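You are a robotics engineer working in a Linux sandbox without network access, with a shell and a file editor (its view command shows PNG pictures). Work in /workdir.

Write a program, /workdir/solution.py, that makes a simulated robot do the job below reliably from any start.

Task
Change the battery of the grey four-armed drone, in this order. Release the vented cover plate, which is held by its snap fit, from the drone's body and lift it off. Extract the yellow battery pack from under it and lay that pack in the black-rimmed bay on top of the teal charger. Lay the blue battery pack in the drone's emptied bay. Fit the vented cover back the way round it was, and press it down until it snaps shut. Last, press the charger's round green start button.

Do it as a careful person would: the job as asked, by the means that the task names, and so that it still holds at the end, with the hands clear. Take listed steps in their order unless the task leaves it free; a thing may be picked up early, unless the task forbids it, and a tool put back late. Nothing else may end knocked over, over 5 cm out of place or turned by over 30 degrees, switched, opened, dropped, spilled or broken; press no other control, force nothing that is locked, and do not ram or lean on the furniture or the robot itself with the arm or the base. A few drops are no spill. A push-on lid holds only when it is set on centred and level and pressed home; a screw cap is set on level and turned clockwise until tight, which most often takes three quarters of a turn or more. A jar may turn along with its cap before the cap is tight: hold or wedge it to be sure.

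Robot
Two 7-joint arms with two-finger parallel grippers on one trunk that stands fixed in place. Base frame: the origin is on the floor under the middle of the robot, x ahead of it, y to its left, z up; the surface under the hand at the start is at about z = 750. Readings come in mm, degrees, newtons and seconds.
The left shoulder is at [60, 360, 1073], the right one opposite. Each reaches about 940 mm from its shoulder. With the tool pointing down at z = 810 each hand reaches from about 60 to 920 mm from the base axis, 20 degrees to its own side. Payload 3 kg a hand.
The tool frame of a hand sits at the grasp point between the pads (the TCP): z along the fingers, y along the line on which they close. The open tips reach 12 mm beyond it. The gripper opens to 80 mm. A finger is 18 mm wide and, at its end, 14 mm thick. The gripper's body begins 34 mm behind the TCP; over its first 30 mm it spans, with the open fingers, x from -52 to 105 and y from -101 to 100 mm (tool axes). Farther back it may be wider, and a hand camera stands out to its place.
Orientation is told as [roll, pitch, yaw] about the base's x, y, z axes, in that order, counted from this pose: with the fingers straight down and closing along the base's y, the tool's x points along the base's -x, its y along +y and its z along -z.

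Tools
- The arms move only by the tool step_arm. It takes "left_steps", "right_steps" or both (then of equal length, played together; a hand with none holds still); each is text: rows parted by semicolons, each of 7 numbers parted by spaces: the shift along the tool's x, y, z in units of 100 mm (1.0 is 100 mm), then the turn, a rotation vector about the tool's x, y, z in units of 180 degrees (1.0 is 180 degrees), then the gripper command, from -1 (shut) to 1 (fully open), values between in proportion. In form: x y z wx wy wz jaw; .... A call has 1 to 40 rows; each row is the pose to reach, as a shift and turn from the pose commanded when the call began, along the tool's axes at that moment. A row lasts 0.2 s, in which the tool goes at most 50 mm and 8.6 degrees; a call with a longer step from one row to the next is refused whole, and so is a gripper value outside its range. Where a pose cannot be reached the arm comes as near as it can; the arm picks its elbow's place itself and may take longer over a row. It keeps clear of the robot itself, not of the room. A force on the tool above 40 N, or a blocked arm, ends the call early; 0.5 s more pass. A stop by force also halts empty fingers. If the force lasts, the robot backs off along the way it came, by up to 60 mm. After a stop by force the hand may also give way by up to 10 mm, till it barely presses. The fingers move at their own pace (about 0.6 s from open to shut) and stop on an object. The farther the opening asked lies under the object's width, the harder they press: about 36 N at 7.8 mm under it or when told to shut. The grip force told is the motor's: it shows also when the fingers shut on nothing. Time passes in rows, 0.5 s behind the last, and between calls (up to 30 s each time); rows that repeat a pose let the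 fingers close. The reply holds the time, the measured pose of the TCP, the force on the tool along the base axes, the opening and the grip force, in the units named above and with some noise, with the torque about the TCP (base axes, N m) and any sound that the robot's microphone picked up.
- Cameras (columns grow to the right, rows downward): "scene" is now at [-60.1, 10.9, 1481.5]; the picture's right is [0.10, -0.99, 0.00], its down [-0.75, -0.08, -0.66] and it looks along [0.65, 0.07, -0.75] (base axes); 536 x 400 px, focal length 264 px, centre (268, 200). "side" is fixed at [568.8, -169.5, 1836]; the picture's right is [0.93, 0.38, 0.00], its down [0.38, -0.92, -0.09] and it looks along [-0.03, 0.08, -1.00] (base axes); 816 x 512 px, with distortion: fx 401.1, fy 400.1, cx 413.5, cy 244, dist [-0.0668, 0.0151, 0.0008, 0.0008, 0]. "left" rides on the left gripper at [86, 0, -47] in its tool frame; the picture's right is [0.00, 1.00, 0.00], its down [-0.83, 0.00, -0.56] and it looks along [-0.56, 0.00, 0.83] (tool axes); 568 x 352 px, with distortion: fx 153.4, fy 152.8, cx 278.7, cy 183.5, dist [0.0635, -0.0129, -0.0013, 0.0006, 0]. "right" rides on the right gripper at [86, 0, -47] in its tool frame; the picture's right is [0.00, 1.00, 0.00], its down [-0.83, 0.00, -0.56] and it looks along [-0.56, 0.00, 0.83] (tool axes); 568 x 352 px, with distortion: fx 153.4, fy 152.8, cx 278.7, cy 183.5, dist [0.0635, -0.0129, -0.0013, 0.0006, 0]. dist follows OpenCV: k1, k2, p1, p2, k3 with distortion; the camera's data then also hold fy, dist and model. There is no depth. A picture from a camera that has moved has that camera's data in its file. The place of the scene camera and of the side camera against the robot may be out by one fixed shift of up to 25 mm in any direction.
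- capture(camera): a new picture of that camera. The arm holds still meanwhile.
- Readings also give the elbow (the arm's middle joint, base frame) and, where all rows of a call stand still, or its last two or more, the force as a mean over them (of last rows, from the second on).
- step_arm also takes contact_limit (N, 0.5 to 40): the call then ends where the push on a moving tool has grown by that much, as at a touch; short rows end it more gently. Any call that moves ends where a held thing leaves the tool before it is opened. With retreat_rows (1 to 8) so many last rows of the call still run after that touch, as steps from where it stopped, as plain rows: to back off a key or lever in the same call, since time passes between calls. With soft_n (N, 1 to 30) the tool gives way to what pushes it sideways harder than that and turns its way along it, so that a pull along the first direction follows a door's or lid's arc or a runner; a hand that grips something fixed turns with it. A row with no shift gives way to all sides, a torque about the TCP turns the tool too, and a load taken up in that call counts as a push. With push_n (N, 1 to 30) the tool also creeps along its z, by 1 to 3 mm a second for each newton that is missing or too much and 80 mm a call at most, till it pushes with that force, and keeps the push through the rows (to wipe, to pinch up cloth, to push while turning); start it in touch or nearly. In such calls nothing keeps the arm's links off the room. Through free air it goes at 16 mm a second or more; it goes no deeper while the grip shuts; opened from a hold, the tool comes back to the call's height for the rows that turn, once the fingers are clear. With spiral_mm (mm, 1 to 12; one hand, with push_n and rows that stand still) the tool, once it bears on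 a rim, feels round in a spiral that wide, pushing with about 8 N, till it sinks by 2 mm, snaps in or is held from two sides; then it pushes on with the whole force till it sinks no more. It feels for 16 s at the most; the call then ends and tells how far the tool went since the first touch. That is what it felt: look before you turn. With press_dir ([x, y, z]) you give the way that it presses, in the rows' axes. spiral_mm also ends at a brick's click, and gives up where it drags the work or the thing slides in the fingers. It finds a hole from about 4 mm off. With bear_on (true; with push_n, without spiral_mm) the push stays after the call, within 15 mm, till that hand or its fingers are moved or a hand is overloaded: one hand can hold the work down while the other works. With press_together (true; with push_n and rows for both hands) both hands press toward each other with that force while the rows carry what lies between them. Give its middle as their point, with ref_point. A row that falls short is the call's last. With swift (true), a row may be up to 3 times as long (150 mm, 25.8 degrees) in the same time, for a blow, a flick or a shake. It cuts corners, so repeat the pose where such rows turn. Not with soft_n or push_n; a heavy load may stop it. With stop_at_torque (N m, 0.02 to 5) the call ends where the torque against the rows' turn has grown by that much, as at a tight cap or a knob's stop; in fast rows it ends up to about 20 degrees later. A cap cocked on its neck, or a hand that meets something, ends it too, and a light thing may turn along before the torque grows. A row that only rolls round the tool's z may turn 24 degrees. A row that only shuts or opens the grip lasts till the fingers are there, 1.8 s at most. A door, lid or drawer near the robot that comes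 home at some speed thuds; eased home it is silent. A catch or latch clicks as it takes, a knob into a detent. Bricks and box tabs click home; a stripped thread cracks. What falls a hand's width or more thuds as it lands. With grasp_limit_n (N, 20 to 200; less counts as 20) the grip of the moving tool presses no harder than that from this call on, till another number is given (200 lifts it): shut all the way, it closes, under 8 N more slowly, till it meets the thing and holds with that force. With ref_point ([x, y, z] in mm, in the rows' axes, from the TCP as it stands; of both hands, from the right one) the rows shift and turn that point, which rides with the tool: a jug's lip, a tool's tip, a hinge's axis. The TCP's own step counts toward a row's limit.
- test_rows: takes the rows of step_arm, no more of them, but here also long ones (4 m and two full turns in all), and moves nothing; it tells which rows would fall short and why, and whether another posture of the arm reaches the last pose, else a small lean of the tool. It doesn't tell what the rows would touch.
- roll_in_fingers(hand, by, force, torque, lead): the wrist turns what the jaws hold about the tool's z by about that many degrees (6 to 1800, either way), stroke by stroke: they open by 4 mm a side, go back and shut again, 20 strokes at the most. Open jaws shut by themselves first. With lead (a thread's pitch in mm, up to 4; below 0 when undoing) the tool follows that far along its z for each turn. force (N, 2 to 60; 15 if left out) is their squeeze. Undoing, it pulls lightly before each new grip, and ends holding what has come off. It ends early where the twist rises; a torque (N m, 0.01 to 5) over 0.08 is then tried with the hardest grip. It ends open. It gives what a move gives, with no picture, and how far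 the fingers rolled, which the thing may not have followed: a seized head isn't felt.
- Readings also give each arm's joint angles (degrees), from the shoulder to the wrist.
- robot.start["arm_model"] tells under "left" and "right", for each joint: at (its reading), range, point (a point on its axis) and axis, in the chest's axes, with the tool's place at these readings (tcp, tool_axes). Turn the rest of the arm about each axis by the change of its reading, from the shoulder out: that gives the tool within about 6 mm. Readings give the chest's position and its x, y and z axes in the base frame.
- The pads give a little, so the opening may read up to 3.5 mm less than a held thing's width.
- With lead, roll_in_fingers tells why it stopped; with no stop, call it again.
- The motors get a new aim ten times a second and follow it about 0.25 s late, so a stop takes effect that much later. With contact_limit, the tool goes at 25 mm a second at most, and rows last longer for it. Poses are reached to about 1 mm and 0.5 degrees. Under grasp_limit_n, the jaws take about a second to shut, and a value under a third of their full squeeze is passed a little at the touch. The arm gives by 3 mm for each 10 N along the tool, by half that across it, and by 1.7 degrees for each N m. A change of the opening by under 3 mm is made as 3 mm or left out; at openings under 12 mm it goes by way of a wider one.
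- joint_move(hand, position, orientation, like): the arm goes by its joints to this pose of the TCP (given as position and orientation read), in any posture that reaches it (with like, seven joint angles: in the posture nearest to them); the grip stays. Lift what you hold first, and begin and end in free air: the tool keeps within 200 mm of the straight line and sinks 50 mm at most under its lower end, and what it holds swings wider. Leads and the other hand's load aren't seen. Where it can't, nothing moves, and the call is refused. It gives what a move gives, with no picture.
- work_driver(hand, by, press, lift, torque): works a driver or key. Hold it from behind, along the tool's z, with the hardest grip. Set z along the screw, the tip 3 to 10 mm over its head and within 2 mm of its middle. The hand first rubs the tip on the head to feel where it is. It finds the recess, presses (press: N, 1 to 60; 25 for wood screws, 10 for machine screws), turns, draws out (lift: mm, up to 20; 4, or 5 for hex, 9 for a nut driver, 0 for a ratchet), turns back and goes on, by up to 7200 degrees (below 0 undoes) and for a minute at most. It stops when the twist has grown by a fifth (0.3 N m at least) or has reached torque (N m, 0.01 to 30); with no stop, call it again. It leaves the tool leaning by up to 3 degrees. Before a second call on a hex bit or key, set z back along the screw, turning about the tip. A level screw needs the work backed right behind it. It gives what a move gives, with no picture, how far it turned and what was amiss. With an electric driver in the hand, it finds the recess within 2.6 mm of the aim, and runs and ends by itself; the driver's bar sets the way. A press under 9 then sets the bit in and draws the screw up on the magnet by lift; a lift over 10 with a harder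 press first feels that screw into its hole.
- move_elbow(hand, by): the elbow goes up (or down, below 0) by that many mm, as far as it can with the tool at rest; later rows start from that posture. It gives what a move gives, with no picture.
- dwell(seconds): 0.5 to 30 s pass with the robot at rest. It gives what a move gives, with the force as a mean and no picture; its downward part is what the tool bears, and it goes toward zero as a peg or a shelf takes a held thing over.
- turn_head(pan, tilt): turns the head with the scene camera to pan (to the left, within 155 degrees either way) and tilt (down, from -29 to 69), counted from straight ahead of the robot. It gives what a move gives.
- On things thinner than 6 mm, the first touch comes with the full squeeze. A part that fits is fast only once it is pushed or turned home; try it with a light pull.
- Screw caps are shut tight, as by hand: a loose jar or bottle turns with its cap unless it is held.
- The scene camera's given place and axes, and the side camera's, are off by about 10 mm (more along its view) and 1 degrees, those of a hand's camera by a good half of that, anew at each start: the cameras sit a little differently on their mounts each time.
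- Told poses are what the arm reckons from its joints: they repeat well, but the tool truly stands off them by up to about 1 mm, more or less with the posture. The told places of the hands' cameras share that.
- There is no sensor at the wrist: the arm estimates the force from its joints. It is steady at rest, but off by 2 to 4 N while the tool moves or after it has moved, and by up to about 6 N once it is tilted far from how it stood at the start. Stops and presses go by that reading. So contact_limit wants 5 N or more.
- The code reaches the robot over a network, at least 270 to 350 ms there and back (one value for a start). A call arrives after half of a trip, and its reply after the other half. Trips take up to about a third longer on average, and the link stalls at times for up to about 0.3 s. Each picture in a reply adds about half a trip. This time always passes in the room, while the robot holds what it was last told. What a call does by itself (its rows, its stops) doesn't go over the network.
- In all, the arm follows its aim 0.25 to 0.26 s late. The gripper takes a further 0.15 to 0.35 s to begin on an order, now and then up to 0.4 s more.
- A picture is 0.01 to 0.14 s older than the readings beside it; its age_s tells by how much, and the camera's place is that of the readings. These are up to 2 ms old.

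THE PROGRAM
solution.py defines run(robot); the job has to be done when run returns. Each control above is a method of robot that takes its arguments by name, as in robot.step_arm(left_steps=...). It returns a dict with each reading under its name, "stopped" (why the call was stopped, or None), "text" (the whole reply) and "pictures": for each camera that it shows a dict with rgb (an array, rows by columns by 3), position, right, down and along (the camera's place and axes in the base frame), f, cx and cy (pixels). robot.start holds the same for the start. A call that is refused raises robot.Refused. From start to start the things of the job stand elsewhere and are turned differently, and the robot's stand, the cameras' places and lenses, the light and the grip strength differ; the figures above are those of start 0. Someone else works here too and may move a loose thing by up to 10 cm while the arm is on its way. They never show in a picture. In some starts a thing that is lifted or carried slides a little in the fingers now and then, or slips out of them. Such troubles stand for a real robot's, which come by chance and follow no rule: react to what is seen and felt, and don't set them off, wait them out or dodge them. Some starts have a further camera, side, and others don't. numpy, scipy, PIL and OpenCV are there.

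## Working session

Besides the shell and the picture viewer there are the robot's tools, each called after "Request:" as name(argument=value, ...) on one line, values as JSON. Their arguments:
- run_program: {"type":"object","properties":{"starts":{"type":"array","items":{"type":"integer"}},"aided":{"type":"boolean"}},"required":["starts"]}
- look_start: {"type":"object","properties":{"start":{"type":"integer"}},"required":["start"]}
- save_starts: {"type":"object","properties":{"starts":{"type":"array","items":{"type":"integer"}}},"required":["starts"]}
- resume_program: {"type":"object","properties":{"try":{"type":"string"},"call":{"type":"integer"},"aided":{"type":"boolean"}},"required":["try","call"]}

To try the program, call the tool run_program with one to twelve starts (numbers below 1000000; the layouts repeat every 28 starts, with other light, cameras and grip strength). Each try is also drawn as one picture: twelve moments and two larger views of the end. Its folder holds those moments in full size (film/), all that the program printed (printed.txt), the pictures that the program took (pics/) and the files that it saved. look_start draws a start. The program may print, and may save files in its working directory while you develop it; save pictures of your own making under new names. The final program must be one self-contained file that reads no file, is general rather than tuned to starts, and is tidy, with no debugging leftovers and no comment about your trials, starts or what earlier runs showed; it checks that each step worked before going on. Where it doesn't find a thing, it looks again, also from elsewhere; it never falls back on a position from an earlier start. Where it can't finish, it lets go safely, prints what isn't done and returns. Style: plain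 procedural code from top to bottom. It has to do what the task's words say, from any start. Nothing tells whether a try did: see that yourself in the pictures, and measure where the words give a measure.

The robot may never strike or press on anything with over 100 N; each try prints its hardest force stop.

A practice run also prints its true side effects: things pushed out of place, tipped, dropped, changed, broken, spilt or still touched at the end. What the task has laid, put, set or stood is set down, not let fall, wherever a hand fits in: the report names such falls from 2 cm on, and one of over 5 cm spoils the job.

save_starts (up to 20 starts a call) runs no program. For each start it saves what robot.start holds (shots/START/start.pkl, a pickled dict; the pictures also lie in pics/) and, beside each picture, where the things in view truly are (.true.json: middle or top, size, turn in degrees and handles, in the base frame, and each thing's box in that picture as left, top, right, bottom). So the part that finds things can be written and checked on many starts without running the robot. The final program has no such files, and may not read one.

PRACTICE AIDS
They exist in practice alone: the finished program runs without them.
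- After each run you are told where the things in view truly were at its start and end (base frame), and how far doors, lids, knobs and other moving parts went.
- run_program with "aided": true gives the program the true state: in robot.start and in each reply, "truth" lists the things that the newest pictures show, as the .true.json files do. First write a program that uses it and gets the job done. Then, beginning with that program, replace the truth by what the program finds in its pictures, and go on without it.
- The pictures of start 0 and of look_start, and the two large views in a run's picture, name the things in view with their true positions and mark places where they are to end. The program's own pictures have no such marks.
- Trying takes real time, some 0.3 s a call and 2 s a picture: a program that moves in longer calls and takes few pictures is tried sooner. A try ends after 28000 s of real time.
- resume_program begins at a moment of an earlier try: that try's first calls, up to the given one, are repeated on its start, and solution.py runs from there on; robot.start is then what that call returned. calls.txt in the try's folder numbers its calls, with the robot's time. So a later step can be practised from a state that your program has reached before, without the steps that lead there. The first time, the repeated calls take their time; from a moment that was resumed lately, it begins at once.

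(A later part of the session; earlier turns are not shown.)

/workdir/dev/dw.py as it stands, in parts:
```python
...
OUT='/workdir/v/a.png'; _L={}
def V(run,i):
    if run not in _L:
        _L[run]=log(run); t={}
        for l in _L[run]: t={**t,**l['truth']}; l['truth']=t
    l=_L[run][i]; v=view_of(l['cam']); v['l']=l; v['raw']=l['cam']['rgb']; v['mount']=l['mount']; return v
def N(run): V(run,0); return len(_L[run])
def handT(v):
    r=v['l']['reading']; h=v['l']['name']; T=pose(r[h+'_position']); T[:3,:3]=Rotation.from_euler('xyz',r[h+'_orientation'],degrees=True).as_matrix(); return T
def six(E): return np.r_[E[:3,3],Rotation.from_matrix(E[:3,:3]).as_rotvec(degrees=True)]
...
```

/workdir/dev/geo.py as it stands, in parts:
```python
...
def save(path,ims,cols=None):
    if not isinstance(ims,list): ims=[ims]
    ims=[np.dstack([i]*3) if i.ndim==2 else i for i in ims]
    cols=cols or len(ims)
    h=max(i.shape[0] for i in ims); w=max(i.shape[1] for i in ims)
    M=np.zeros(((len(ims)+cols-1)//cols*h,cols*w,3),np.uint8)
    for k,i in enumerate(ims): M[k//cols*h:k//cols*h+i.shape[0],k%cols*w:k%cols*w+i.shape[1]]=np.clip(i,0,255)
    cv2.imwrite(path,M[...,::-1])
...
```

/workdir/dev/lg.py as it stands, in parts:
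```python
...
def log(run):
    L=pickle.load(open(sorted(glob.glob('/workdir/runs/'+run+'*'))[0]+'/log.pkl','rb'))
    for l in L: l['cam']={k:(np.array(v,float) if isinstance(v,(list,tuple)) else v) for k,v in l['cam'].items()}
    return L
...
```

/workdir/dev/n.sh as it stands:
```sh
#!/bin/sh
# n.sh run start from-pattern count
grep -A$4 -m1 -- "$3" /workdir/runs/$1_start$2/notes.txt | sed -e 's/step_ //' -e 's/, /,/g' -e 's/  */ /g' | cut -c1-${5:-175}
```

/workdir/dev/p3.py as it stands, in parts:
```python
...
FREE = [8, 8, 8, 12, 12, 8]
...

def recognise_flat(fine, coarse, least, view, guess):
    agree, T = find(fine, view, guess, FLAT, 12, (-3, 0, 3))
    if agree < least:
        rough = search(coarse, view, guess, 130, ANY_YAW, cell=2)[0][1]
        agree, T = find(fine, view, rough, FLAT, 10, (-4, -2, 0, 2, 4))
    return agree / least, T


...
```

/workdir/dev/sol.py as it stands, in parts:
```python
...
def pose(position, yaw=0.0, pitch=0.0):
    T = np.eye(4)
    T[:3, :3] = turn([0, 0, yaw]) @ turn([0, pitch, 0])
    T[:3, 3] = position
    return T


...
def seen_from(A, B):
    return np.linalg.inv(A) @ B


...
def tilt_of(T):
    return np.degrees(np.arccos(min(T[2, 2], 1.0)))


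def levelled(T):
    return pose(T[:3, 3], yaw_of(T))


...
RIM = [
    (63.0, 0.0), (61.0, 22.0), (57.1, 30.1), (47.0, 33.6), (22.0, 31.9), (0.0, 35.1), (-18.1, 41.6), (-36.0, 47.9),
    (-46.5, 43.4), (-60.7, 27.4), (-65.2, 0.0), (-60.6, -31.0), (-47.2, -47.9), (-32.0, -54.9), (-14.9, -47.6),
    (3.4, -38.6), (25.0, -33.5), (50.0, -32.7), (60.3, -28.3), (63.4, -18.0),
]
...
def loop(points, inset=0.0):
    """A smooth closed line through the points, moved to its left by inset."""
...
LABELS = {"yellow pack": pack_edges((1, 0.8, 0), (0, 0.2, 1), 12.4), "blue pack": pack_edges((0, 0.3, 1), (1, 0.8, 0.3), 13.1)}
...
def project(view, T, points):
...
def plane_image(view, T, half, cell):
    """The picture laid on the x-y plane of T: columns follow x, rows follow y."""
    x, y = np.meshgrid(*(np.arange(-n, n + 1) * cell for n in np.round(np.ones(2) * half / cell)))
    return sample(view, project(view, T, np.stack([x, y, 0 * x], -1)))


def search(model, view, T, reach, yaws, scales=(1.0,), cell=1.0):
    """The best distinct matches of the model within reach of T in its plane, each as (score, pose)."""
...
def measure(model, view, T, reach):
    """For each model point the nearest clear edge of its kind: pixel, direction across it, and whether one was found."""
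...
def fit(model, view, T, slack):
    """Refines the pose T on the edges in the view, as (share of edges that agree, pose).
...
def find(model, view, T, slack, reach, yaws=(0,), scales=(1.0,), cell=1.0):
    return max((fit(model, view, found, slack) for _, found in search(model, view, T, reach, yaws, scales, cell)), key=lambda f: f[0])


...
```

```bash
cd /workdir; for s in 16 17 0 12 15; do echo S$s; dev/n.sh 025 $s "== lay the blue" 75 400 | awk '/== snap/{exit} /capture/{print $2,$3,$4,$10,$11,$12} /recog|!!|spot|in_hand/{print}' | sed -e 's/recognise//' | head -24; done
```

```text
S16
capture scene #16 ba[386,17,760] -43 t0
 spot(blue pack) -> [388. 28. 770. 0. 0. -40.] 2.1s
capture right #17 ba[386,17,760] -43 t0
 (blue pack) -> 1.24 [389.2 14.4 777.1 -2. -5.5 -42.5] 1.0s
capture right #18 ba[386,17,760] -43 t0
 (blue pack) -> 1.28 [384.2 16. 769.5 -0. 0. -44.5] 1.3s
!! the blue pack isn't where it was a moment ago
capture right #19 ba[386,17,760] -43 t0
 (blue pack) -> 1.14 [387.3 14.8 776.2 0.3 0.6 -43.9] 0.7s
capture right #20 ba[386,17,760] -43 t0
 (blue pack) -> 1.09 [389.9 12. 769.5 -0. -0. -43.1] 0.8s
!! the blue pack isn't where it was a moment ago
capture right #21 ba[386,17,760] -43 t0
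 (blue pack) -> 1.21 [392. 10. 776.3 0.1 3.1 -43.2] 0.2s
capture right #22 ba[386,17,760] -43 t0
 (blue pack) -> 1.19 [391.2 10.5 769.5 -0. -0. -43. ] 0.3s
!! the blue pack isn't where it was a moment ago
capture right #23 ba[386,17,760] -43 t0
 (blue pack) -> 1.16 [387.9 13.9 776.8 0.5 1.4 -43.9] 0.2s
capture right #24 ba[386,17,760] -43 t0
 (blue pack) -> 1.18 [389.9 11.9 769.5 0. -0. -42.9] 0.3s
!! the blue pack isn't where it was a moment ago
capture right #25 ba[386,17,760] -43 t0
 (blue pack) -> 1.13 [392.2 9.7 777. 0. 2.6 -43.3] 0.4s
S17
capture scene #18 ba[293,-195,760] -27 t0
 spot(blue pack) -> [ 274. -182. 770. 0. 0. -30.] 1.9s
capture right #19 ba[293,-195,760] -27 t0
 (blue pack) -> 1.21 [ 279.4 -190. 763.5 0.4 -5.8 -26.7] 0.3s
capture right #20 ba[306,-145,760] -32 t0
 (blue pack) -> 1.20 [ 304.9 -146. 769.9 -0. -0. -32.8] 2.0s
!! the blue pack isn't where it was a moment ago
capture right #21 ba[306,-145,760] -32 t0
 (blue pack) -> 1.22 [ 301.7 -141.2 762.5 -3.5 2.4 -31.2] 1.7s
capture right #22 ba[306,-145,760] -32 t0
 (blue pack) -> 1.42 [ 300.4 -144.4 762.1 -0.1 4.4 -32.3] 0.2s
capture right #23 ba[306,-145,760] -32 t0
 (blue pack) -> 1.41 [ 304.8 -146.2 769.9 -0. -0. -32.3] 0.3s
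!! the blue pack isn't where it was a moment ago
capture right #24 ba[306,-145,760] -32 t0
 (blue pack) -> 1.43 [ 300.2 -143.8 762. -1.3 4.7 -32.1] 0.1s
capture right #25 ba[306,-145,760] -32 t0
 (blue pack) -> 1.41 [ 304.8 -146.3 769.9 -0. -0. -32.3] 0.4s
!! the blue pack isn't where it was a moment ago
capture right #26 ba[306,-145,760] -32 t0
 (blue pack) -> 1.43 [ 299.9 -143.5 761.4 -1.6 4.4 -32.3] 0.1s
capture right #27 ba[306,-145,760] -32 t0
 (blue pack) -> 1.43 [ 304.7 -146.2 769.9 -0. -0. -32.3] 0.3s
!! the blue pack isn't where it was a moment ago
S0
capture scene #18 ba[359,-134,760] 113 t0
 spot(blue pack) -> [ 358. -120. 770. 0. 0. 110.] 5.6s
capture right #19 ba[450,-143,760] 114 t0
 (blue pack) -> 1.23 [ 451.3 -143.7 770.1 -0. 0. 114. ] 3.2s
capture right #20 ba[450,-143,760] 114 t0
 (blue pack) -> 1.20 [ 449.2 -137.2 762.1 -3.7 -2.5 113.7] 0.6s
capture right #21 ba[450,-143,760] 114 t0
 (blue pack) -> 1.15 [ 451. -143.3 770.1 -0. 0. 114.2] 0.3s
!! the blue pack isn't where it was a moment ago
capture right #22 ba[450,-143,760] 114 t0
 (blue pack) -> 1.22 [ 449.2 -136.9 760.4 -1.6 -4.3 113.7] 0.1s
capture right #23 ba[450,-143,760] 114 t0
 (blue pack) -> 1.24 [ 451.3 -143.4 770.1 -0. 0. 114. ] 0.4s
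!! the blue pack isn't where it was a moment ago
capture right #24 ba[450,-143,760] 114 t0
 (blue pack) -> 1.20 [ 449. -137.2 760.5 -1.4 -4.7 113.6] 0.2s
capture right #25 ba[450,-143,760] 114 t0
 (blue pack) -> 1.21 [ 448.8 -137. 763.9 -1.6 -2.9 114. ] 0.7s
capture right #26 ba[411,151,841] -103 t1
 (drone) -> 1.30 [ 413.7 169.3 803.6 -0.1 0. -102.5] 1.0s
 pack_in_hand() -> [-0.7 0.9 2.5 -0.4 -0.2 -0.2] 0.5s
capture right #27 ba[413,175,814] -102 t1
 (drone) -> 1.01 [ 413.6 169.5 803.9 -0.1 0. -102.5] 1.0s
 pack_in_hand() -> [-0.7 0.6 2.8 -0.3 -0.2 -0.2] 0.4s
S12
capture scene #16 ba[522,-146,760] -108 t0
 spot(blue pack) -> [ 520. -160. 770. 0. 0. -110.] 2.8s
capture right #17 ba[522,-146,760] -108 t0
 (blue pack) -> 1.42 [ 522.8 -147. 770.4 -0. 0. -108. ] 0.2s
capture right #18 ba[517,-222,760] -108 t0
 (blue pack) -> 1.34 [ 518.7 -223. 770.4 -0. -0. -108.3] 6.2s
!! the blue pack isn't where it was a moment ago
capture right #19 ba[517,-222,760] -108 t0
 (blue pack) -> 1.36 [ 518.7 -223.1 770.4 -0. -0. -108. ] 2.4s
capture right #20 ba[517,-222,760] -108 t0
 (blue pack) -> 1.39 [ 518.4 -223.2 770.4 -0. 0. -107.6] 0.2s
capture right #21 ba[517,-222,760] -108 t0
 (blue pack) -> 1.42 [ 518.4 -223.1 770.4 -0. -0. -107.9] 0.3s
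capture right #22 ba[421,194,830] -102 t0
 (drone) -> 1.55 [ 416. 171.1 804.7 0. -0. -102.1] 0.7s
 pack_in_hand() -> [ -0.6 -0.2 -4.3 -0.2 1.2 180. ] 0.3s
capture right #23 ba[415,172,813] -102 t0
 (drone) -> 1.31 [ 415.8 170.9 804.4 0. -0. -102.1] 0.8s
 pack_in_hand() -> [ -0.6 -0.6 -3.9 -0.2 1.2 -180. ] 0.2s
capture right #24 ba[415,171,763] -102 t0
 (drone) -> 1.85 [ 416.3 171.1 804.5 -0. -0. -101.9] 0.6s
 (blue pack) -> 1.27 [ 416.9 174. 765.3 -1.3 5.6 -102.2] 0.2s
!! the blue pack doesn't lie in the bay
capture right #25 ba[415,171,763] -102 t0
S15
capture scene #17 ba[353,-269,760] 89 t0
 spot(blue pack) -> [ 352. -282. 770. 0. 0. 90.] 1.5s
capture right #18 ba[353,-269,760] 89 t0
 (blue pack) -> 1.35 [ 354.1 -269.9 769.1 -0. -0. 89.2] 0.9s
capture right #19 ba[353,-269,760] 89 t0
 (blue pack) -> 1.32 [ 353.6 -268.9 769.1 -0. 0. 89. ] 0.7s
capture right #20 ba[360,144,834] -102 t0
 (drone) -> 1.35 [ 365.4 170.1 803.1 -0.1 -0. -102.6] 0.6s
 pack_in_hand() -> [ 0.5 1.1 -1.2 -0.3 -0.5 0.6] 0.4s
capture right #21 ba[365,171,812] -103 t1
 (drone) -> 0.99 [ 365.6 170.5 803.3 -0.1 -0. -102.5] 3.9s
 pack_in_hand() -> [ 0.5 0.8 -1. -0.3 -0.2 0.2] 0.3s
capture right #22 ba[366,170,763] -102 t0
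 (drone) -> 1.62 [ 365.8 169.8 803. -0.1 -0. -102.5] 0.6s
 (blue pack) -> 1.22 [ 364.9 165.5 761.8 -2.3 -5.9 -102.6] 0.2s
!! the blue pack doesn't lie in the bay
capture right #23 ba[366,170,763] -102 t0
 (blue pack) -> 1.28 [ 367. 169.6 772.1 -0. -0. -102.6] 0.3s
capture right #24 ba[366,170,763] -102 t0
 (blue pack) -> 1.38 [ 367.1 169.8 772.1 -0. -0. -102.3] 0.1s
!! the fingers missed the blue pack
capture right #25 ba[364,170,763] -101 t0
 (blue pack) -> 1.18 [ 366.3 174.5 764.2 -1.1 3.4 -101.2] 0.4s
capture right #26 ba[365,170,763] -101 t0
```

```bash
cd /workdir/dev; cat lg.py; cat > t8.py <<'E'
from dw import *
import glob,os
def cases(runs):
  for d in sorted(sum([glob.glob('/workdir/runs/%s*'%r) for r in runs],[])):
    run=os.path.basename(d)
    if not os.path.exists(d+'/log.pkl'): continue
    seen=[]
    for i in range(N(run)):
        v=V(run,i); l=v['l']
        if l['name']!='right' or not l['mount'].any(): continue
        H=handT(v)
        for n,t in (('blue pack','blue battery pack'),('yellow pack','yellow battery pack')):
            x=l['truth'].get(t)
            if not x or x['tilt']>1 or x['centre'][2] not in (760,763,790): continue
            T=pose(np.add(x['centre'],[0,0,10]),x['yaw'])
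            if np.hypot(*(T-H)[:2,3])>70 or H[2,3]-T[2,3]<15 or H[2,3]-T[2,3]>100 or 22<l['reading']['right_opening']<29: continue
            if n=='yellow pack' and T[0,3]<500 and l['reading']['left_opening']>75: continue
            key=(n,round(H[2,3]/15),x['centre'])
            if key in seen: continue
            seen.append(key); yield run,i,n,v,T,H
if __name__=='__main__':
  for run,i,n,v,T,H in cases(sys.argv[1:]):
    a,F=find(LABELS[n],v,T,FREE,10,(-6,0,6))
    b,G=fit(LABELS[n],v,levelled(F),[8,8,15,0.05,0.05,3]); b,G=fit(LABELS[n],v,G,[8,8,15,0.05,0.05,3])
    c,K=fit(LABELS[n],v,T,[5,5,0.05,0.05,0.05,3])
    print(run[:3],run[9:],i,n[0],int(T[2,3]),int(H[2,3]-T[2,3]),'free %.2f dz %.1f p %.1f'%(a,F[2,3]-T[2,3],tilt_of(F)),'flat %.2f dz %.1f'%(b,G[2,3]-T[2,3]),'fixed %.2f'%c,six(seen_from(T,K))[[0,1,5]].round(1))
E
python3 t8.py 021 025 2>&1 | awk '$4=="b" || NR%3==0'
```

```text
import pickle,glob,sys
from geo import *
def log(run):
    L=pickle.load(open(sorted(glob.glob('/workdir/runs/'+run+'*'))[0]+'/log.pkl','rb'))
    for l in L: l['cam']={k:(np.array(v,float) if isinstance(v,(list,tuple)) else v) for k,v in l['cam'].items()}
    return L
if __name__=='__main__':
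    L=log(sys.argv[1]); s=float(sys.argv[3]); ims=[]
    for i,l in enumerate(L):
        if len(sys.argv)>4 and l['tag'] not in sys.argv[4:] and str(i) not in sys.argv[4:]: continue
        im=cv2.resize(l['cam']['rgb'],None,fx=s,fy=s,interpolation=cv2.INTER_CUBIC if s>1 else cv2.INTER_AREA)
        cv2.putText(im,'%d %s %s'%(i,l['name'],l['tag']),(3,14),0,.5,(255,0,255),1); ims.append(im)
    save('/workdir/v/a.png',ims,int(sys.argv[2]))
021 1 19 y 800 56 free 0.86 dz 1.1 p 0.6 flat 0.86 dz 0.7 fixed 0.86 [-1.5  0.1 -0.1]
021 1 21 b 770 62 free 0.98 dz -2.8 p 2.2 flat 1.00 dz -0.5 fixed 1.00 [-1.3 -0.5 -0.1]
021 1 23 b 770 30 free 0.98 dz -0.2 p 1.3 flat 0.98 dz -0.4 fixed 0.97 [-1.5 -0.8 -0.2]
021 1 26 b 773 72 free 0.96 dz -6.3 p 5.2 flat 0.83 dz -0.7 fixed 0.81 [-1.7 -0.4 -0.1]
021 10 17 y 800 55 free 0.86 dz 0.7 p 1.2 flat 0.86 dz -0.1 fixed 0.85 [-1.1 -0.5 -1.3]
021 10 19 b 770 62 free 0.99 dz -0.6 p 0.2 flat 0.99 dz -0.7 fixed 0.99 [ 0.7  0.4 -0.9]
021 10 20 b 770 29 free 1.00 dz 0.6 p 0.8 flat 1.00 dz 0.4 fixed 1.00 [ 0.3  0.3 -0.7]
021 10 23 b 773 72 free 0.86 dz -7.5 p 5.0 flat 0.85 dz -3.2 fixed 0.81 [-0.  -0.4 -0.1]
021 11 16 y 800 54 free 0.86 dz -0.4 p 1.1 flat 0.86 dz -0.7 fixed 0.86 [ 1.3  0.2 -0.2]
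021 11 18 b 770 62 free 0.97 dz -4.6 p 2.1 flat 0.98 dz -2.1 fixed 0.95 [ 0.3 -0.9 -0.1]
021 11 19 b 770 29 free 0.93 dz -4.6 p 2.8 flat 0.78 dz -1.8 fixed 0.79 [-0.1 -0.7 -0. ]
021 11 22 b 773 70 free 0.95 dz -5.8 p 5.0 flat 0.87 dz -1.8 fixed 0.84 [ 1.3  0.2 -0.3]
021 3 16 y 800 54 free 0.85 dz 0.1 p 1.2 flat 0.85 dz -0.2 fixed 0.85 [-0.2  0.7 -0.3]
021 8 18 y 800 54 free 0.86 dz -1.1 p 0.3 flat 0.86 dz -1.2 fixed 0.86 [ 1.6 -0.5 -0.1]
021 8 20 b 770 62 free 0.99 dz -0.6 p 1.3 flat 0.99 dz -1.6 fixed 0.98 [0.5 1.7 0.2]
021 8 21 b 770 28 free 1.00 dz -1.4 p 0.6 flat 1.00 dz -1.7 fixed 0.98 [0.7 1.4 0.2]
021 8 24 b 773 70 free 0.98 dz -8.2 p 5.5 flat 0.81 dz -3.2 fixed 0.77 [ 2.   0.6 -0.2]
021 9 16 y 800 54 free 0.86 dz -0.3 p 0.9 flat 0.86 dz -0.1 fixed 0.86 [-0.1 -0.5  0.1]
021 9 18 b 770 62 free 0.85 dz -1.9 p 1.9 flat 0.85 dz -1.3 fixed 0.82 [-0.6 -0.7 -0.1]
021 9 19 b 770 28 free 0.99 dz -0.3 p 1.3 flat 1.00 dz -0.7 fixed 0.99 [-0.7 -0.8  0.1]
021 9 22 b 773 71 free 0.86 dz -6.9 p 5.6 flat 0.77 dz -2.9 fixed 0.74 [ 0.6 -0.9  0.2]
025 0 17 y 800 54 free 0.86 dz 0.6 p 0.2 flat 0.86 dz 0.4 fixed 0.86 [ 1.3  0.8 -0.3]
025 0 20 b 770 61 free 0.84 dz -8.0 p 4.5 flat 0.81 dz -5.3 fixed 0.63 [-0.7 -0.7  1.1]
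025 0 21 b 770 22 free 0.81 dz -4.8 p 3.1 flat 0.69 dz -5.6 fixed 0.66 [-0.6 -0.8  0.2]
025 0 24 b 770 62 free 0.85 dz -8.5 p 4.4 flat 0.70 dz -2.8 fixed 0.69 [-0.9 -1.2 -0.6]
025 0 30 b 773 71 free 0.84 dz -5.4 p 3.3 flat 0.83 dz -2.1 fixed 0.77 [ 0.8  0.8 -0.2]
025 12 12 y 800 29 free 0.98 dz 2.8 p 1.6 flat 0.88 dz 1.0 fixed 0.85 [0.3 2.2 0.1]
025 12 17 b 770 61 free 0.98 dz -1.4 p 0.8 flat 0.99 dz -0.7 fixed 0.99 [0.4 1.1 0.1]
025 12 20 b 770 62 free 0.98 dz -1.5 p 1.7 flat 0.98 dz -0.0 fixed 0.98 [0.4 1.7 0.4]
025 12 21 b 770 29 free 0.99 dz -1.1 p 1.0 flat 0.99 dz -0.9 fixed 0.99 [0.1 1.7 0.1]
025 12 24 b 773 72 free 0.88 dz -7.7 p 5.8 flat 0.74 dz -2.4 fixed 0.69 [-0.3  1.7 -0. ]
025 12 25 b 773 58 free 0.85 dz -7.1 p 3.2 flat 0.77 dz -2.7 fixed 0.77 [-0.3  1.7  0.1]
025 12 26 b 773 25 free 0.98 dz 0.7 p 1.1 flat 0.98 dz 0.3 fixed 0.98 [-0.9  1.8 -0.3]
025 12 27 b 773 58 free 0.90 dz -7.3 p 3.5 flat 0.81 dz -2.8 fixed 0.74 [ 0.5  2.1 -0.2]
025 12 28 b 773 24 free 0.94 dz -1.2 p 1.1 flat 0.96 dz -0.5 fixed 0.94 [ 0.5  2.2 -0.4]
025 15 16 y 800 54 free 0.85 dz -0.9 p 1.6 flat 0.85 dz -2.1 fixed 0.85 [ 1.   0.8 -0.4]
025 15 18 b 770 62 free 0.96 dz -2.1 p 0.9 flat 0.95 dz -1.3 fixed 0.95 [-1.6 -1.1  0.2]
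025 15 19 b 770 28 free 0.93 dz -5.4 p 1.9 flat 0.90 dz -3.1 fixed 0.88 [-0.8 -0.6 -0.2]
025 15 22 b 773 71 free 0.85 dz -11.0 p 6.3 flat 0.80 dz -5.8 fixed 0.63 [-0.3  0.8  0.3]
025 15 23 b 773 58 free 0.92 dz -5.2 p 0.9 flat 0.91 dz -4.0 fixed 0.89 [ 0.8  1.1 -0.6]
025 15 24 b 773 28 free 0.97 dz -0.6 p 1.2 flat 0.98 dz -1.6 fixed 0.96 [ 0.8  1.2 -0.3]
025 15 25 b 773 59 free 0.83 dz -8.6 p 3.6 flat 0.78 dz -3.4 fixed 0.73 [ 1.4  1.9 -0.2]
025 15 26 b 773 24 free 0.90 dz -9.8 p 4.7 flat 0.80 dz -22.3 fixed 0.81 [ 1.1  0.8 -0.1]
025 15 27 b 773 58 free 0.95 dz -11.0 p 5.3 flat 0.77 dz -3.2 fixed 0.77 [0.9 0.7 0. ]
025 16 11 y 800 37 free 0.86 dz 0.5 p 1.1 flat 0.86 dz -0.7 fixed 0.86 [ 0.7 -1.2 -0. ]
025 16 17 b 770 63 free 0.86 dz -6.6 p 2.7 flat 0.78 dz -3.6 fixed 0.73 [-0.5 -1.7 -0.1]
025 16 18 b 770 36 free 0.92 dz -6.9 p 3.5 flat 0.85 dz -3.7 fixed 0.68 [-0.2 -1.1  0.3]
025 16 19 b 770 61 free 0.81 dz 5.4 p 1.0 flat 0.80 dz 7.2 fixed 0.68 [-0.3 -1.9 -0.3]
025 17 11 y 800 41 free 0.86 dz 0.7 p 0.8 flat 0.86 dz -0.1 fixed 0.86 [ 0.8 -0.7 -0.4]
025 17 19 b 770 62 free 0.99 dz -5.7 p 4.7 flat 0.83 dz -1.2 fixed 0.78 [-0.2 -1.3  0.2]
025 17 20 b 770 23 free 0.80 dz -3.5 p 3.5 flat 0.74 dz -1.6 fixed 0.71 [-0.3 -1.4 -0.9]
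025 17 21 b 770 62 free 0.85 dz -6.9 p 4.3 flat 0.67 dz -5.3 fixed 0.80 [-0.2 -1.3 -0.5]
025 17 22 b 770 62 free 0.99 dz -7.5 p 4.2 flat 0.80 dz -2.1 fixed 0.79 [-0.1 -1.7  0.1]
```

```bash
cd /workdir/dev; cat > t9.py <<'E'
from dw import *
ims=[]
for run,i in (('025_start16',17),('025_start0',20),('025_start17',22),('025_start15',22),('021_start10',19),('025_start16',18)):
    v=V(run,i); x=v['l']['truth']['blue battery pack']; T=pose(np.add(x['centre'],[0,0,10]),x['yaw'])
    c,K=fit(LABELS['blue pack'],v,T,[5,5,0.05,0.05,0.05,3])
    im,_=plane_image(v,K,(45,24),0.16); im=np.clip(im,0,255).astype(np.uint8).copy()
    M=LABELS['blue pack']; px,ac,f=measure(M,v,K,1); P=project(v,K,M[:,:3]); ok=f&(abs(((P-px)*ac).sum(1))<0.8)
    for p,o in zip(M,ok): cv2.circle(im,(int(p[0]/.16+im.shape[1]//2),int(p[1]/.16+im.shape[0]//2)),1,(0,255,0) if o else (255,0,0),-1)
    ims.append(im)
save(OUT,ims,2)
E
python3 t9.py
```

```text
(no output)
```

View /workdir/v/a.png

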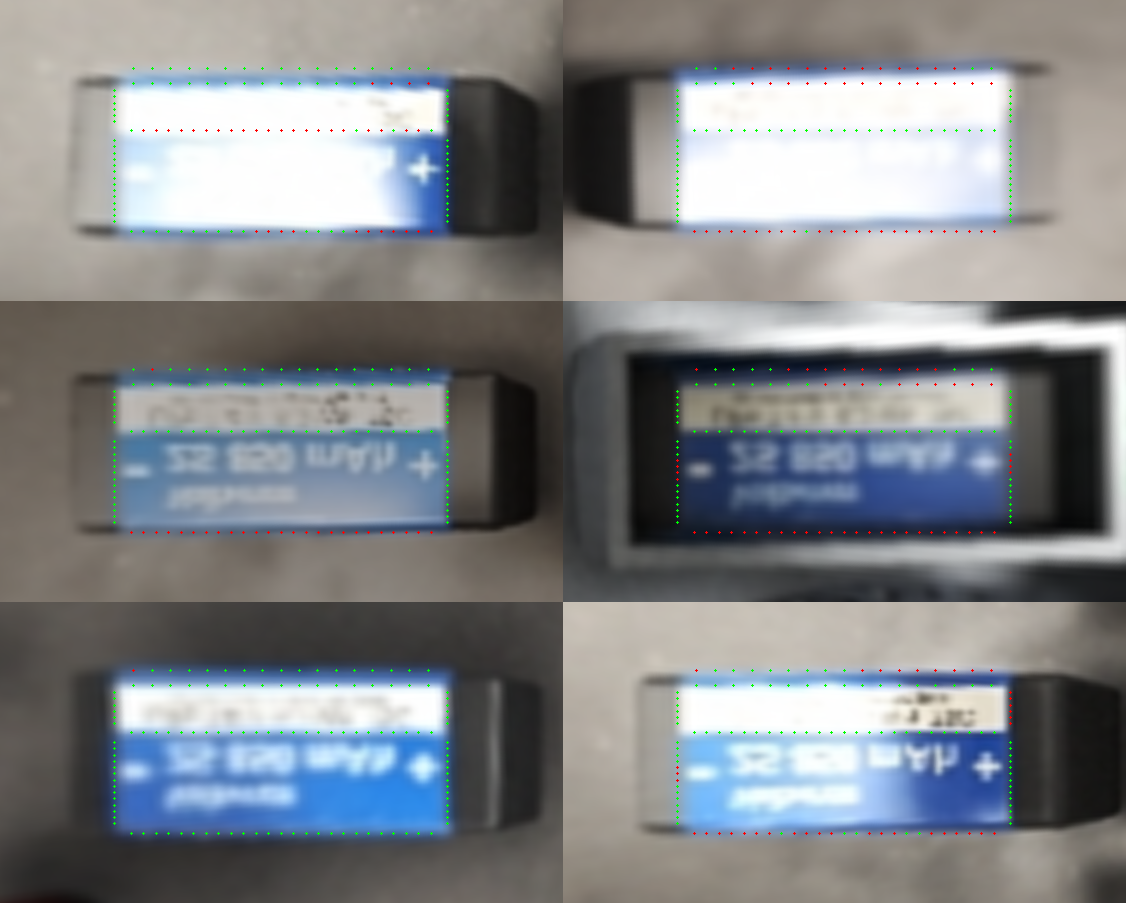

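```bash
cd /workdir/dev; ./n.sh 025 0 "== snap" 32 200 | grep -v "^[0-9]* [0-9]*s right"; ./n.sh 025 14 "== find the charger" 60 200 | grep -E "spot|capture" | cut -c1-60 | tail -14; cat > t.py <<'E'
from dw import *
ims=[V('025_start14',0)['raw'],V('025_start14',1)['raw']]
import re
L=open('/workdir/runs/025_start0/notes.txt').read().split('== snap')[1]
i=int(re.search(r'capture left #(\d+)',L).group(1)); print(i)
ims=[cv2.resize(x,(568,400)) for x in ims+[V('025_start0',i)['raw'],V('025_start0',i-1)['raw']]]
save(OUT,ims,2)
E
python3 t.py
```

```text
== snap the cover back on @198
199 test right hand would fall short: row 9,10,11,12,13,14,15,16,17,18,19,20,21,22,23,24 (row 9: the arm would meet the other arm; short by 3.0 mm and 10.
201 298s joint right [418.7,193.5,856.6] [0.0,-0.2,77.5] F[-1.1,2.0,-0.8] o33.4 j[58,34,-1,102,1,43,-21] 
203 capture right #31 yellow [862,-344,790] -90 t0 blue ba[413,171,763] -102 t0 drone b[413,170,753] -102 tNone vented [438,392,775] -91 t10
 recognise(drone) -> 1.78 [ 414.5 168.7 804.4 0. 0.2 -102.3] 0.6s
206 305s left [426.4,367.3,831.8] [-0.2,0.0,-100.9] F[-0.2,-2.5,-4.6] o69.1 j[-2,2,1,161,0,16,-101] 
207 308s left [406.1,143.7,833.3] [-0.1,0.2,-100.6] F[-1.0,-1.3,-0.1] o69.1 j[15,6,15,154,-6,19,-64] 
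208 capture left #32 yellow [862,-344,790] -90 t0 blue ba[413,171,763] -102 t0 drone b[413,170,753] -102 tNone vented [417,169,837] -90 t11
!! the cover can't be made out in the hand
== snap the cover back on @208
209 336s left [423.9,368.0,831.9] [-0.1,0.1,-100.3] F[-1.5,-4.2,-0.9] o69.1 j[-3,1,2,162,0,15,-101] 
210 339s left [425.7,368.5,771.5] [0.3,0.2,-100.9] F[-1.8,-2.6,0.5] o69.1 j[-2,15,0,159,-3,4,-99] 
213 capture right #33 yellow [862,-344,790] -90 t0 blue ba[413,171,763] -102 t0 drone b[413,170,753] -102 tNone vented [437,394,776] -91 t10
 recognise(drone) -> 1.84 [ 414.5 168.8 804.5 0. 0.2 -102.3] 0.6s
216 349s left [425.2,368.4,831.7] [0.3,0.1,-100.8] F[1.6,-3.2,-2.4] o69.1 j[-4,2,3,162,0,15,-101] 
217 352s left [405.1,142.9,832.7] [0.1,0.6,-100.5] F[0.6,-1.1,-1.3] o64.6 j[14,7,16,154,-7,18,-62] 
218 capture left #34 yellow [862,-344,790] -90 t0 blue ba[413,171,763] -102 t0 drone b[413,170,753] -102 tNone vented [414,171,831] -92 t19
!! the cover can't be made out in the hand
== snap the cover back on @218
219 381s left [425.4,368.4,831.2] [-0.1,0.0,-100.6] F[0.6,-4.0,-1.7] o64.6 j[-5,2,3,162,0,15,-101] 
220 384s left [425.2,368.6,779.6] [-0.1,0.0,-100.6] F[-1.1,-2.8,-4.7] o64.6 j[-4,13,1,160,-4,6,-98] stopped in row 12 (left hand): the force on the tool changed by as muc
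223 capture right #35 yellow [862,-344,790] -90 t0 blue ba[413,171,763] -102 t0 drone b[413,170,753] -102 tNone vented [435,396,777] -93 t17
 recognise(drone) -> 1.80 [ 414.5 168.7 804.4 0. 0.2 -102.3] 0.6s
226 393s left [424.7,368.2,832.8] [-0.1,0.0,-101.1] F[-0.6,-2.2,-3.6] o64.6 j[-6,1,4,162,0,16,-101] 
227 396s left [406.0,143.0,832.8] [0.5,0.1,-100.4] F[-1.0,0.5,-1.3] o64.6 j[12,7,17,154,-7,18,-62] 
228 capture left #36 yellow [862,-344,790] -90 t0 blue ba[413,171,763] -102 t0 drone b[413,170,753] -102 tNone vented [415,171,830] -92 t17
21 capture scene #8 yellow [415,119,790] -90 t0 blue ba[408,
 spot(charger) -> None 0.0s
25 capture scene #9 yellow [415,119,790] -90 t0 blue ba[408,
 spot(charger) -> None 0.0s
28 capture right #10 yellow [415,119,790] -90 t0 blue ba[408
 spot(charger) -> [ 777. -379. 780. 0. 0. -90.] 0.0s
31 capture scene #11 yellow [415,119,790] -90 t0 blue ba[408
 spot(drone) -> [ 416. 116. 804. 0. 0. -100.] 1.4s
34 capture right #12 yellow [415,119,790] -90 t0 blue ba[408
37 capture right #13 yellow [415,119,790] -90 t0 blue ba[408
40 capture right #14 yellow [415,119,790] -90 t0 blue ba[408
43 capture right #15 yellow [415,119,790] -90 t0 blue ba[408
48 capture left #16 yellow [415,119,790] -90 t0 blue ba[408,
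51 capture left #17 yellow [415,119,790] -90 t0 blue ba[408,
32
```

View /workdir/v/a.png

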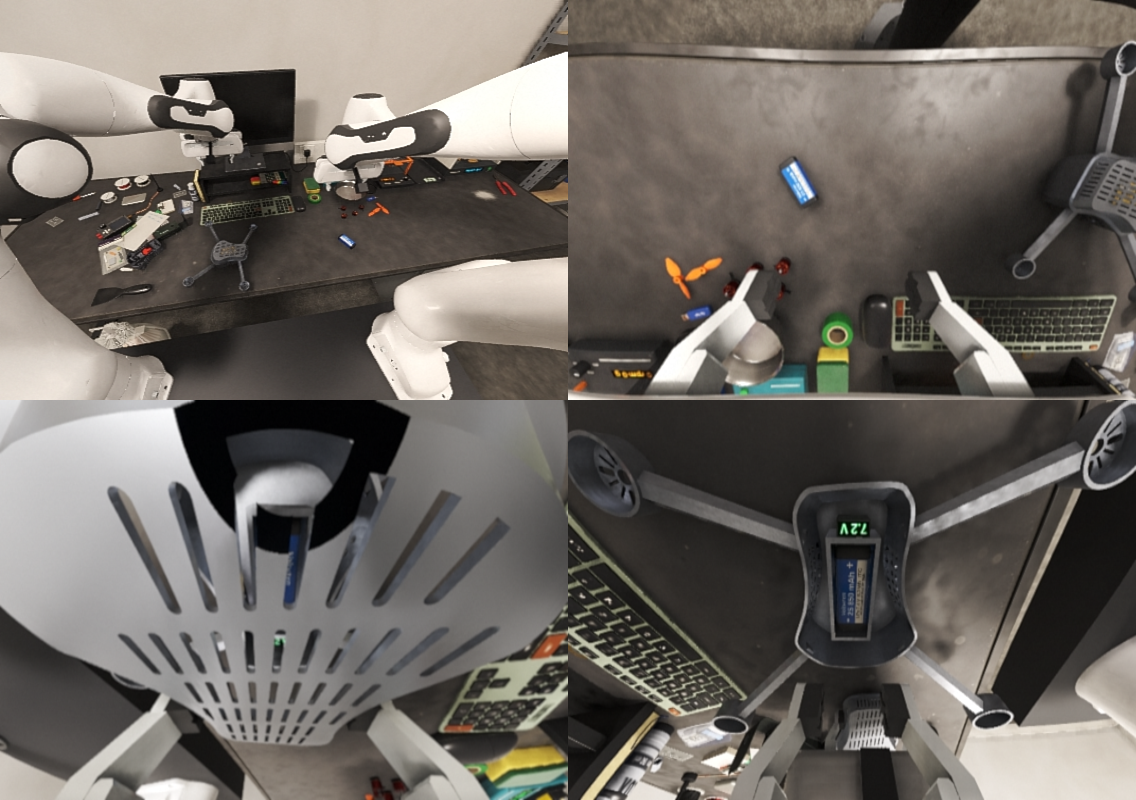

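```bash
cd /workdir/dev; for s in 0 12 15 16 17; do echo S$s; grep capture ../runs/025_start$s/notes.txt | sed -e 's/ capture//' -e 's/yellow.*vented//' -e 's/, /,/g' | grep -v yellow | awk '{k=$4$5$6; if(k!=p)printf "%s ",$0"; "; p=k}'; echo; done; ./n.sh 025 0 "== lay the blue" 130 200 | grep -E "test|REFU|joint|stopped" | cut -c1-170
```

```text
S0
1 scene #0  [419,170,796] -90 t0;  63 right #11  [438,392,776] -90 t12;  78 right #14  [438,393,776] -90 t11;  81 right #15  [438,392,776] -90 t11;  168 right #28  [438,392,775] -91 t11;  198 right #30  [438,392,775] -91 t10;  208 left #32  [417,169,837] -90 t11;  213 right #33  [437,394,776] -91 t10;  218 left #34  [414,171,831] -92 t19;  223 right #35  [435,396,777] -93 t17;  228 left #36  [415,171,830] -92 t17;  233 right #37  [435,396,775] -92 t15;  238 left #38  [414,172,829] -92 t16;  243 right #39  [435,398,773] -92 t17;  248 left #40  [414,174,828] -92 t17;  
S12
7 right #2  [419,171,796] -90 t0;  56 right #11  [438,394,775] -90 t13;  77 right #15  [437,395,775] -91 t14;  81 scene #16  [437,396,775] -91 t13;  116 right #24  [437,396,775] -92 t13;  130 right #27  [437,396,774] -92 t13;  
S15
7 right #2  [369,170,796] -90 t0;  58 right #11  [387,394,775] -90 t14;  111 right #22  [387,395,775] -90 t14;  117 right #23  [387,394,775] -90 t14;  
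S16
7 right #2  [419,170,796] -90 t0;  63 right #11  [435,394,773] -91 t12;  65 right #12  [436,393,773] -91 t12;  74 right #13  [435,394,773] -91 t12;  76 right #14  [436,393,773] -91 t12;  84 right #15  [435,393,773] -91 t12;  88 scene #16  [436,393,773] -91 t12;  
S17
7 right #2  [369,170,796] -90 t0;  75 right #11  [386,393,770] -90 t1;  94 right #16  [387,393,770] -90 t1;  106 scene #18  [386,393,770] -90 t1;  110 right #19  [387,393,770] -90 t1;  129 right #25  [387,393,770] -91 t1;  
132 206s right [411.7,169.8,794.4] [0.5,0.8,-102.5] F[-0.4,0.5,0.3] o25.4 j[7,59,55,103,-62,53,-166] stopped in row 6 (right hand): the force on the tool changed by as mu
136 211s right [412.0,166.7,794.7] [0.3,0.3,-102.2] F[-0.3,0.1,-0.6] o25.4 j[7,59,55,103,-61,53,-166] stopped in row 6 (right hand): the force on the tool changed by as m
140 216s right [413.2,171.7,794.5] [0.5,0.8,-102.5] F[0.1,-0.2,2.0] o25.4 j[7,59,55,102,-61,53,-166] stopped in row 5 (right hand): the force on the tool changed by as mu
144 221s right [415.1,168.5,795.0] [0.2,0.3,-102.4] F[-1.7,-0.9,0.3] o25.4 j[7,59,55,102,-60,53,-167] stopped in row 5 (right hand): the force on the tool changed by as m
148 226s right [410.9,169.9,795.2] [0.1,0.3,-102.4] F[-0.4,-0.1,-0.3] o25.4 j[7,58,55,102,-60,53,-166] stopped in row 5 (right hand): the force on the tool changed by as 
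152 231s right [411.6,164.2,792.5] [0.2,0.3,-102.4] F[-0.4,1.0,1.1] o25.4 j[7,58,54,103,-60,52,-166] stopped in row 6 (right hand): the force on the tool changed by as mu
155 235s right [414.3,174.1,794.4] [0.3,0.5,-102.3] F[0.8,0.4,0.5] o25.4 j[8,58,54,101,-60,53,-167] stopped in row 6 (right hand): the force on the tool changed by as muc
159 240s right [411.0,161.7,792.6] [0.3,0.4,-102.4] F[0.6,0.5,2.0] o25.4 j[7,57,54,104,-60,52,-166] stopped in row 6 (right hand): the force on the tool changed by as muc
163 245s right [414.7,176.8,797.7] [0.4,0.2,-102.0] F[-2.1,0.0,-1.0] o25.4 j[9,58,54,101,-59,53,-168] stopped in row 4 (right hand): the force on the tool changed by as m
173 260s right [412.4,170.0,796.2] [0.2,2.5,-102.4] F[1.6,2.4,0.5] o25.4 j[7,57,53,104,-60,49,-166] stopped in row 6 (right hand): the force on the tool changed by as muc
177 265s right [412.4,167.3,795.6] [0.2,3.1,-102.3] F[1.0,1.0,0.9] o25.4 j[7,56,53,105,-60,48,-166] stopped in row 6 (right hand): the force on the tool changed by as muc
181 270s right [413.6,171.0,796.1] [0.4,2.5,-102.3] F[0.2,-0.5,-0.6] o25.4 j[8,57,53,104,-60,49,-167] stopped in row 5 (right hand): the force on the tool changed by as m
185 275s right [414.8,169.0,796.0] [0.4,2.6,-102.3] F[-1.0,0.3,0.1] o25.4 j[7,56,53,104,-59,49,-167] stopped in row 6 (right hand): the force on the tool changed by as mu
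189 280s right [411.7,170.3,795.8] [0.2,3.0,-102.4] F[0.3,0.1,1.9] o25.4 j[8,56,53,104,-59,48,-166] stopped in row 6 (right hand): the force on the tool changed by as muc
193 285s right [410.8,163.8,792.8] [0.2,2.9,-102.3] F[0.6,1.7,-0.2] o25.4 j[7,56,52,105,-60,47,-166] stopped in row 6 (right hand): the force on the tool changed by as mu
199 test right hand would fall short: row 9,10,11,12,13,14,15,16,17,18,19,20,21,22,23,24 (row 9: the arm would meet the other arm; short by 3.0 mm and 10.
201 298s joint right [418.7,193.5,856.6] [0.0,-0.2,77.5] F[-1.1,2.0,-0.8] o33.4 j[58,34,-1,102,1,43,-21] 
```

```bash
cd /workdir/dev; cat > t.py <<'E'
from dw import *
ims=[]
for run in ('025_start12','025_start15'):
  for i in range(N(run)):
    v=V(run,i)
    if v['l']['name']=='left': break
  t=v['l']['truth']['drone battery bay']; D=pose([*t['top'][:2],804],-102)
  im,_=plane_image(v,D@pose([-170,0,-48]),(220,200),0.8); im=np.clip(255*(np.clip(im,0,255)/255)**.6,0,255).astype(np.uint8).copy()
  for off,c in (((-225,-30),(255,0,0)),((-195,-20),(0,255,0))):
    P=(loop(RIM,-2)+off+[170,0])/.8+np.array(im.shape[1::-1])//2
    cv2.polylines(im,[P.astype(np.int32)],True,c,1)
  ims.append(im)
save(OUT,ims,2)
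E
python3 t.py
```

```text
(no output)
```

View /workdir/v/a.png

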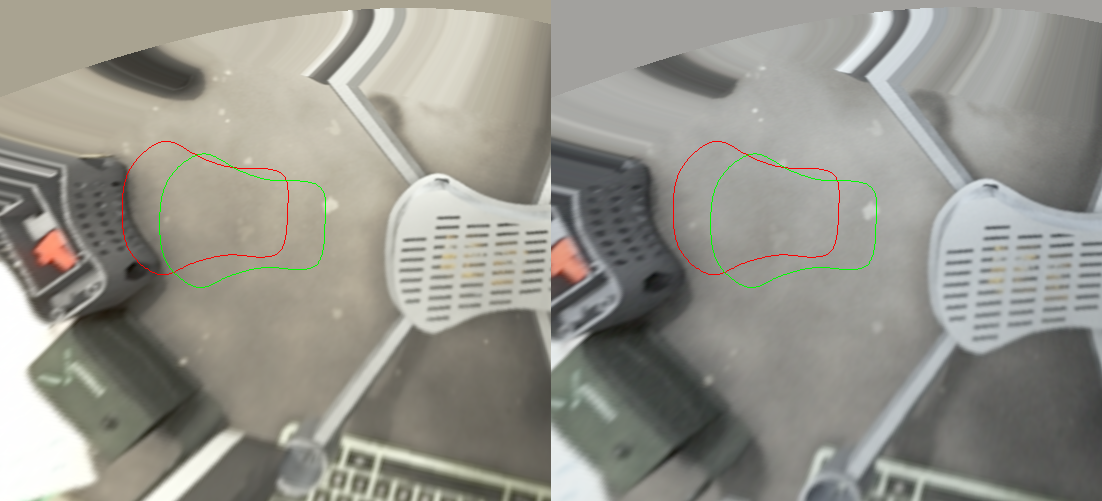

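```bash
cd /workdir/dev; cat > t9.py <<'E'
from t8 import *
H={'yellow pack':np.array([.5,.5,-1]),'blue pack':np.array([-1,0,1.])}
def lead(n,v,T):
    im,_=plane_image(v,T,(26,13),1); x=(im@H[n])/(im.max(2)+30); return np.percentile(x,[50,75,90])
out={n:[] for n in H}
for run,i,n,v,T,Hd in cases(['016','017','021','025']):
    c,K=fit(LABELS[n],v,T,[5,5,0.05,0.05,0.05,3])
    if c>0.5: out[n].append((*lead(n,v,K),run,i))
for n in H:
    print(n,len(out[n]))
    for o in sorted(out[n],key=lambda o:o[2])[:4]: print(np.array(o[:3]),o[3:])
for run,i,T in (('025_start3',11,pose([536.4,226.4,770],-87)),('025_start3',12,pose([661,249.5,752],-87.5)),('025_start3',13,pose([658.4,269.8,745],-88)),('025_start13',11,pose([282.6,86.5,756],-168)),('025_start14',21,pose([311.7,194.8,800],91.6))):
    print([lead(n,V(run,i),T) for n in H])
E
python3 t9.py
```

```text
Traceback (most recent call last):
  File "/workdir/dev/t9.py", line 6, in <module>
    for run,i,n,v,T,Hd in cases(['016','017','021','025']):
                          ~~~~~^^^^^^^^^^^^^^^^^^^^^^^^^^^
  File "/workdir/dev/t8.py", line 8, in cases
    for i in range(N(run)):
                   ~^^^^^
  File "/workdir/dev/dw.py", line 12, in N
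    def N(run): V(run,0); return len(_L[run])
                ~^^^^^^^
  File "/workdir/dev/dw.py", line 11, in V
    l=_L[run][i]; v=view_of(l['cam']); v['l']=l; v['raw']=l['cam']['rgb']; v['mount']=l['mount']; return v
                                                                                      ~^^^^^^^^^
KeyError: 'mount'
```

```bash
cd /workdir/dev; sed -i "s/\['016','017','021','025'\]/['017','021','025']/" t9.py; python3 t9.py
```

```text
yellow pack 38
[0.46 0.54 0.59] ('021_start11', 12)
[0.46 0.53 0.6 ] ('025_start0', 13)
[0.49 0.56 0.6 ] ('025_start0', 11)
[0.48 0.55 0.61] ('021_start11', 11)
blue pack 45
[0.01 0.07 0.15] ('025_start0', 20)
[0.02 0.07 0.17] ('025_start0', 24)
[0.   0.05 0.17] ('025_start16', 19)
[0.04 0.13 0.22] ('025_start17', 21)
[array([0.08, 0.1 , 0.11]), array([-0.09, -0.08, -0.07])]
[array([0.09, 0.09, 0.1 ]), array([-0.09, -0.08, -0.08])]
[array([0.08, 0.09, 0.09]), array([-0.09, -0.08, -0.08])]
[array([0.02, 0.06, 0.09]), array([-0.01,  0.01,  0.02])]
[array([0.1 , 0.12, 0.13]), array([-0.14, -0.13, -0.12])]
```

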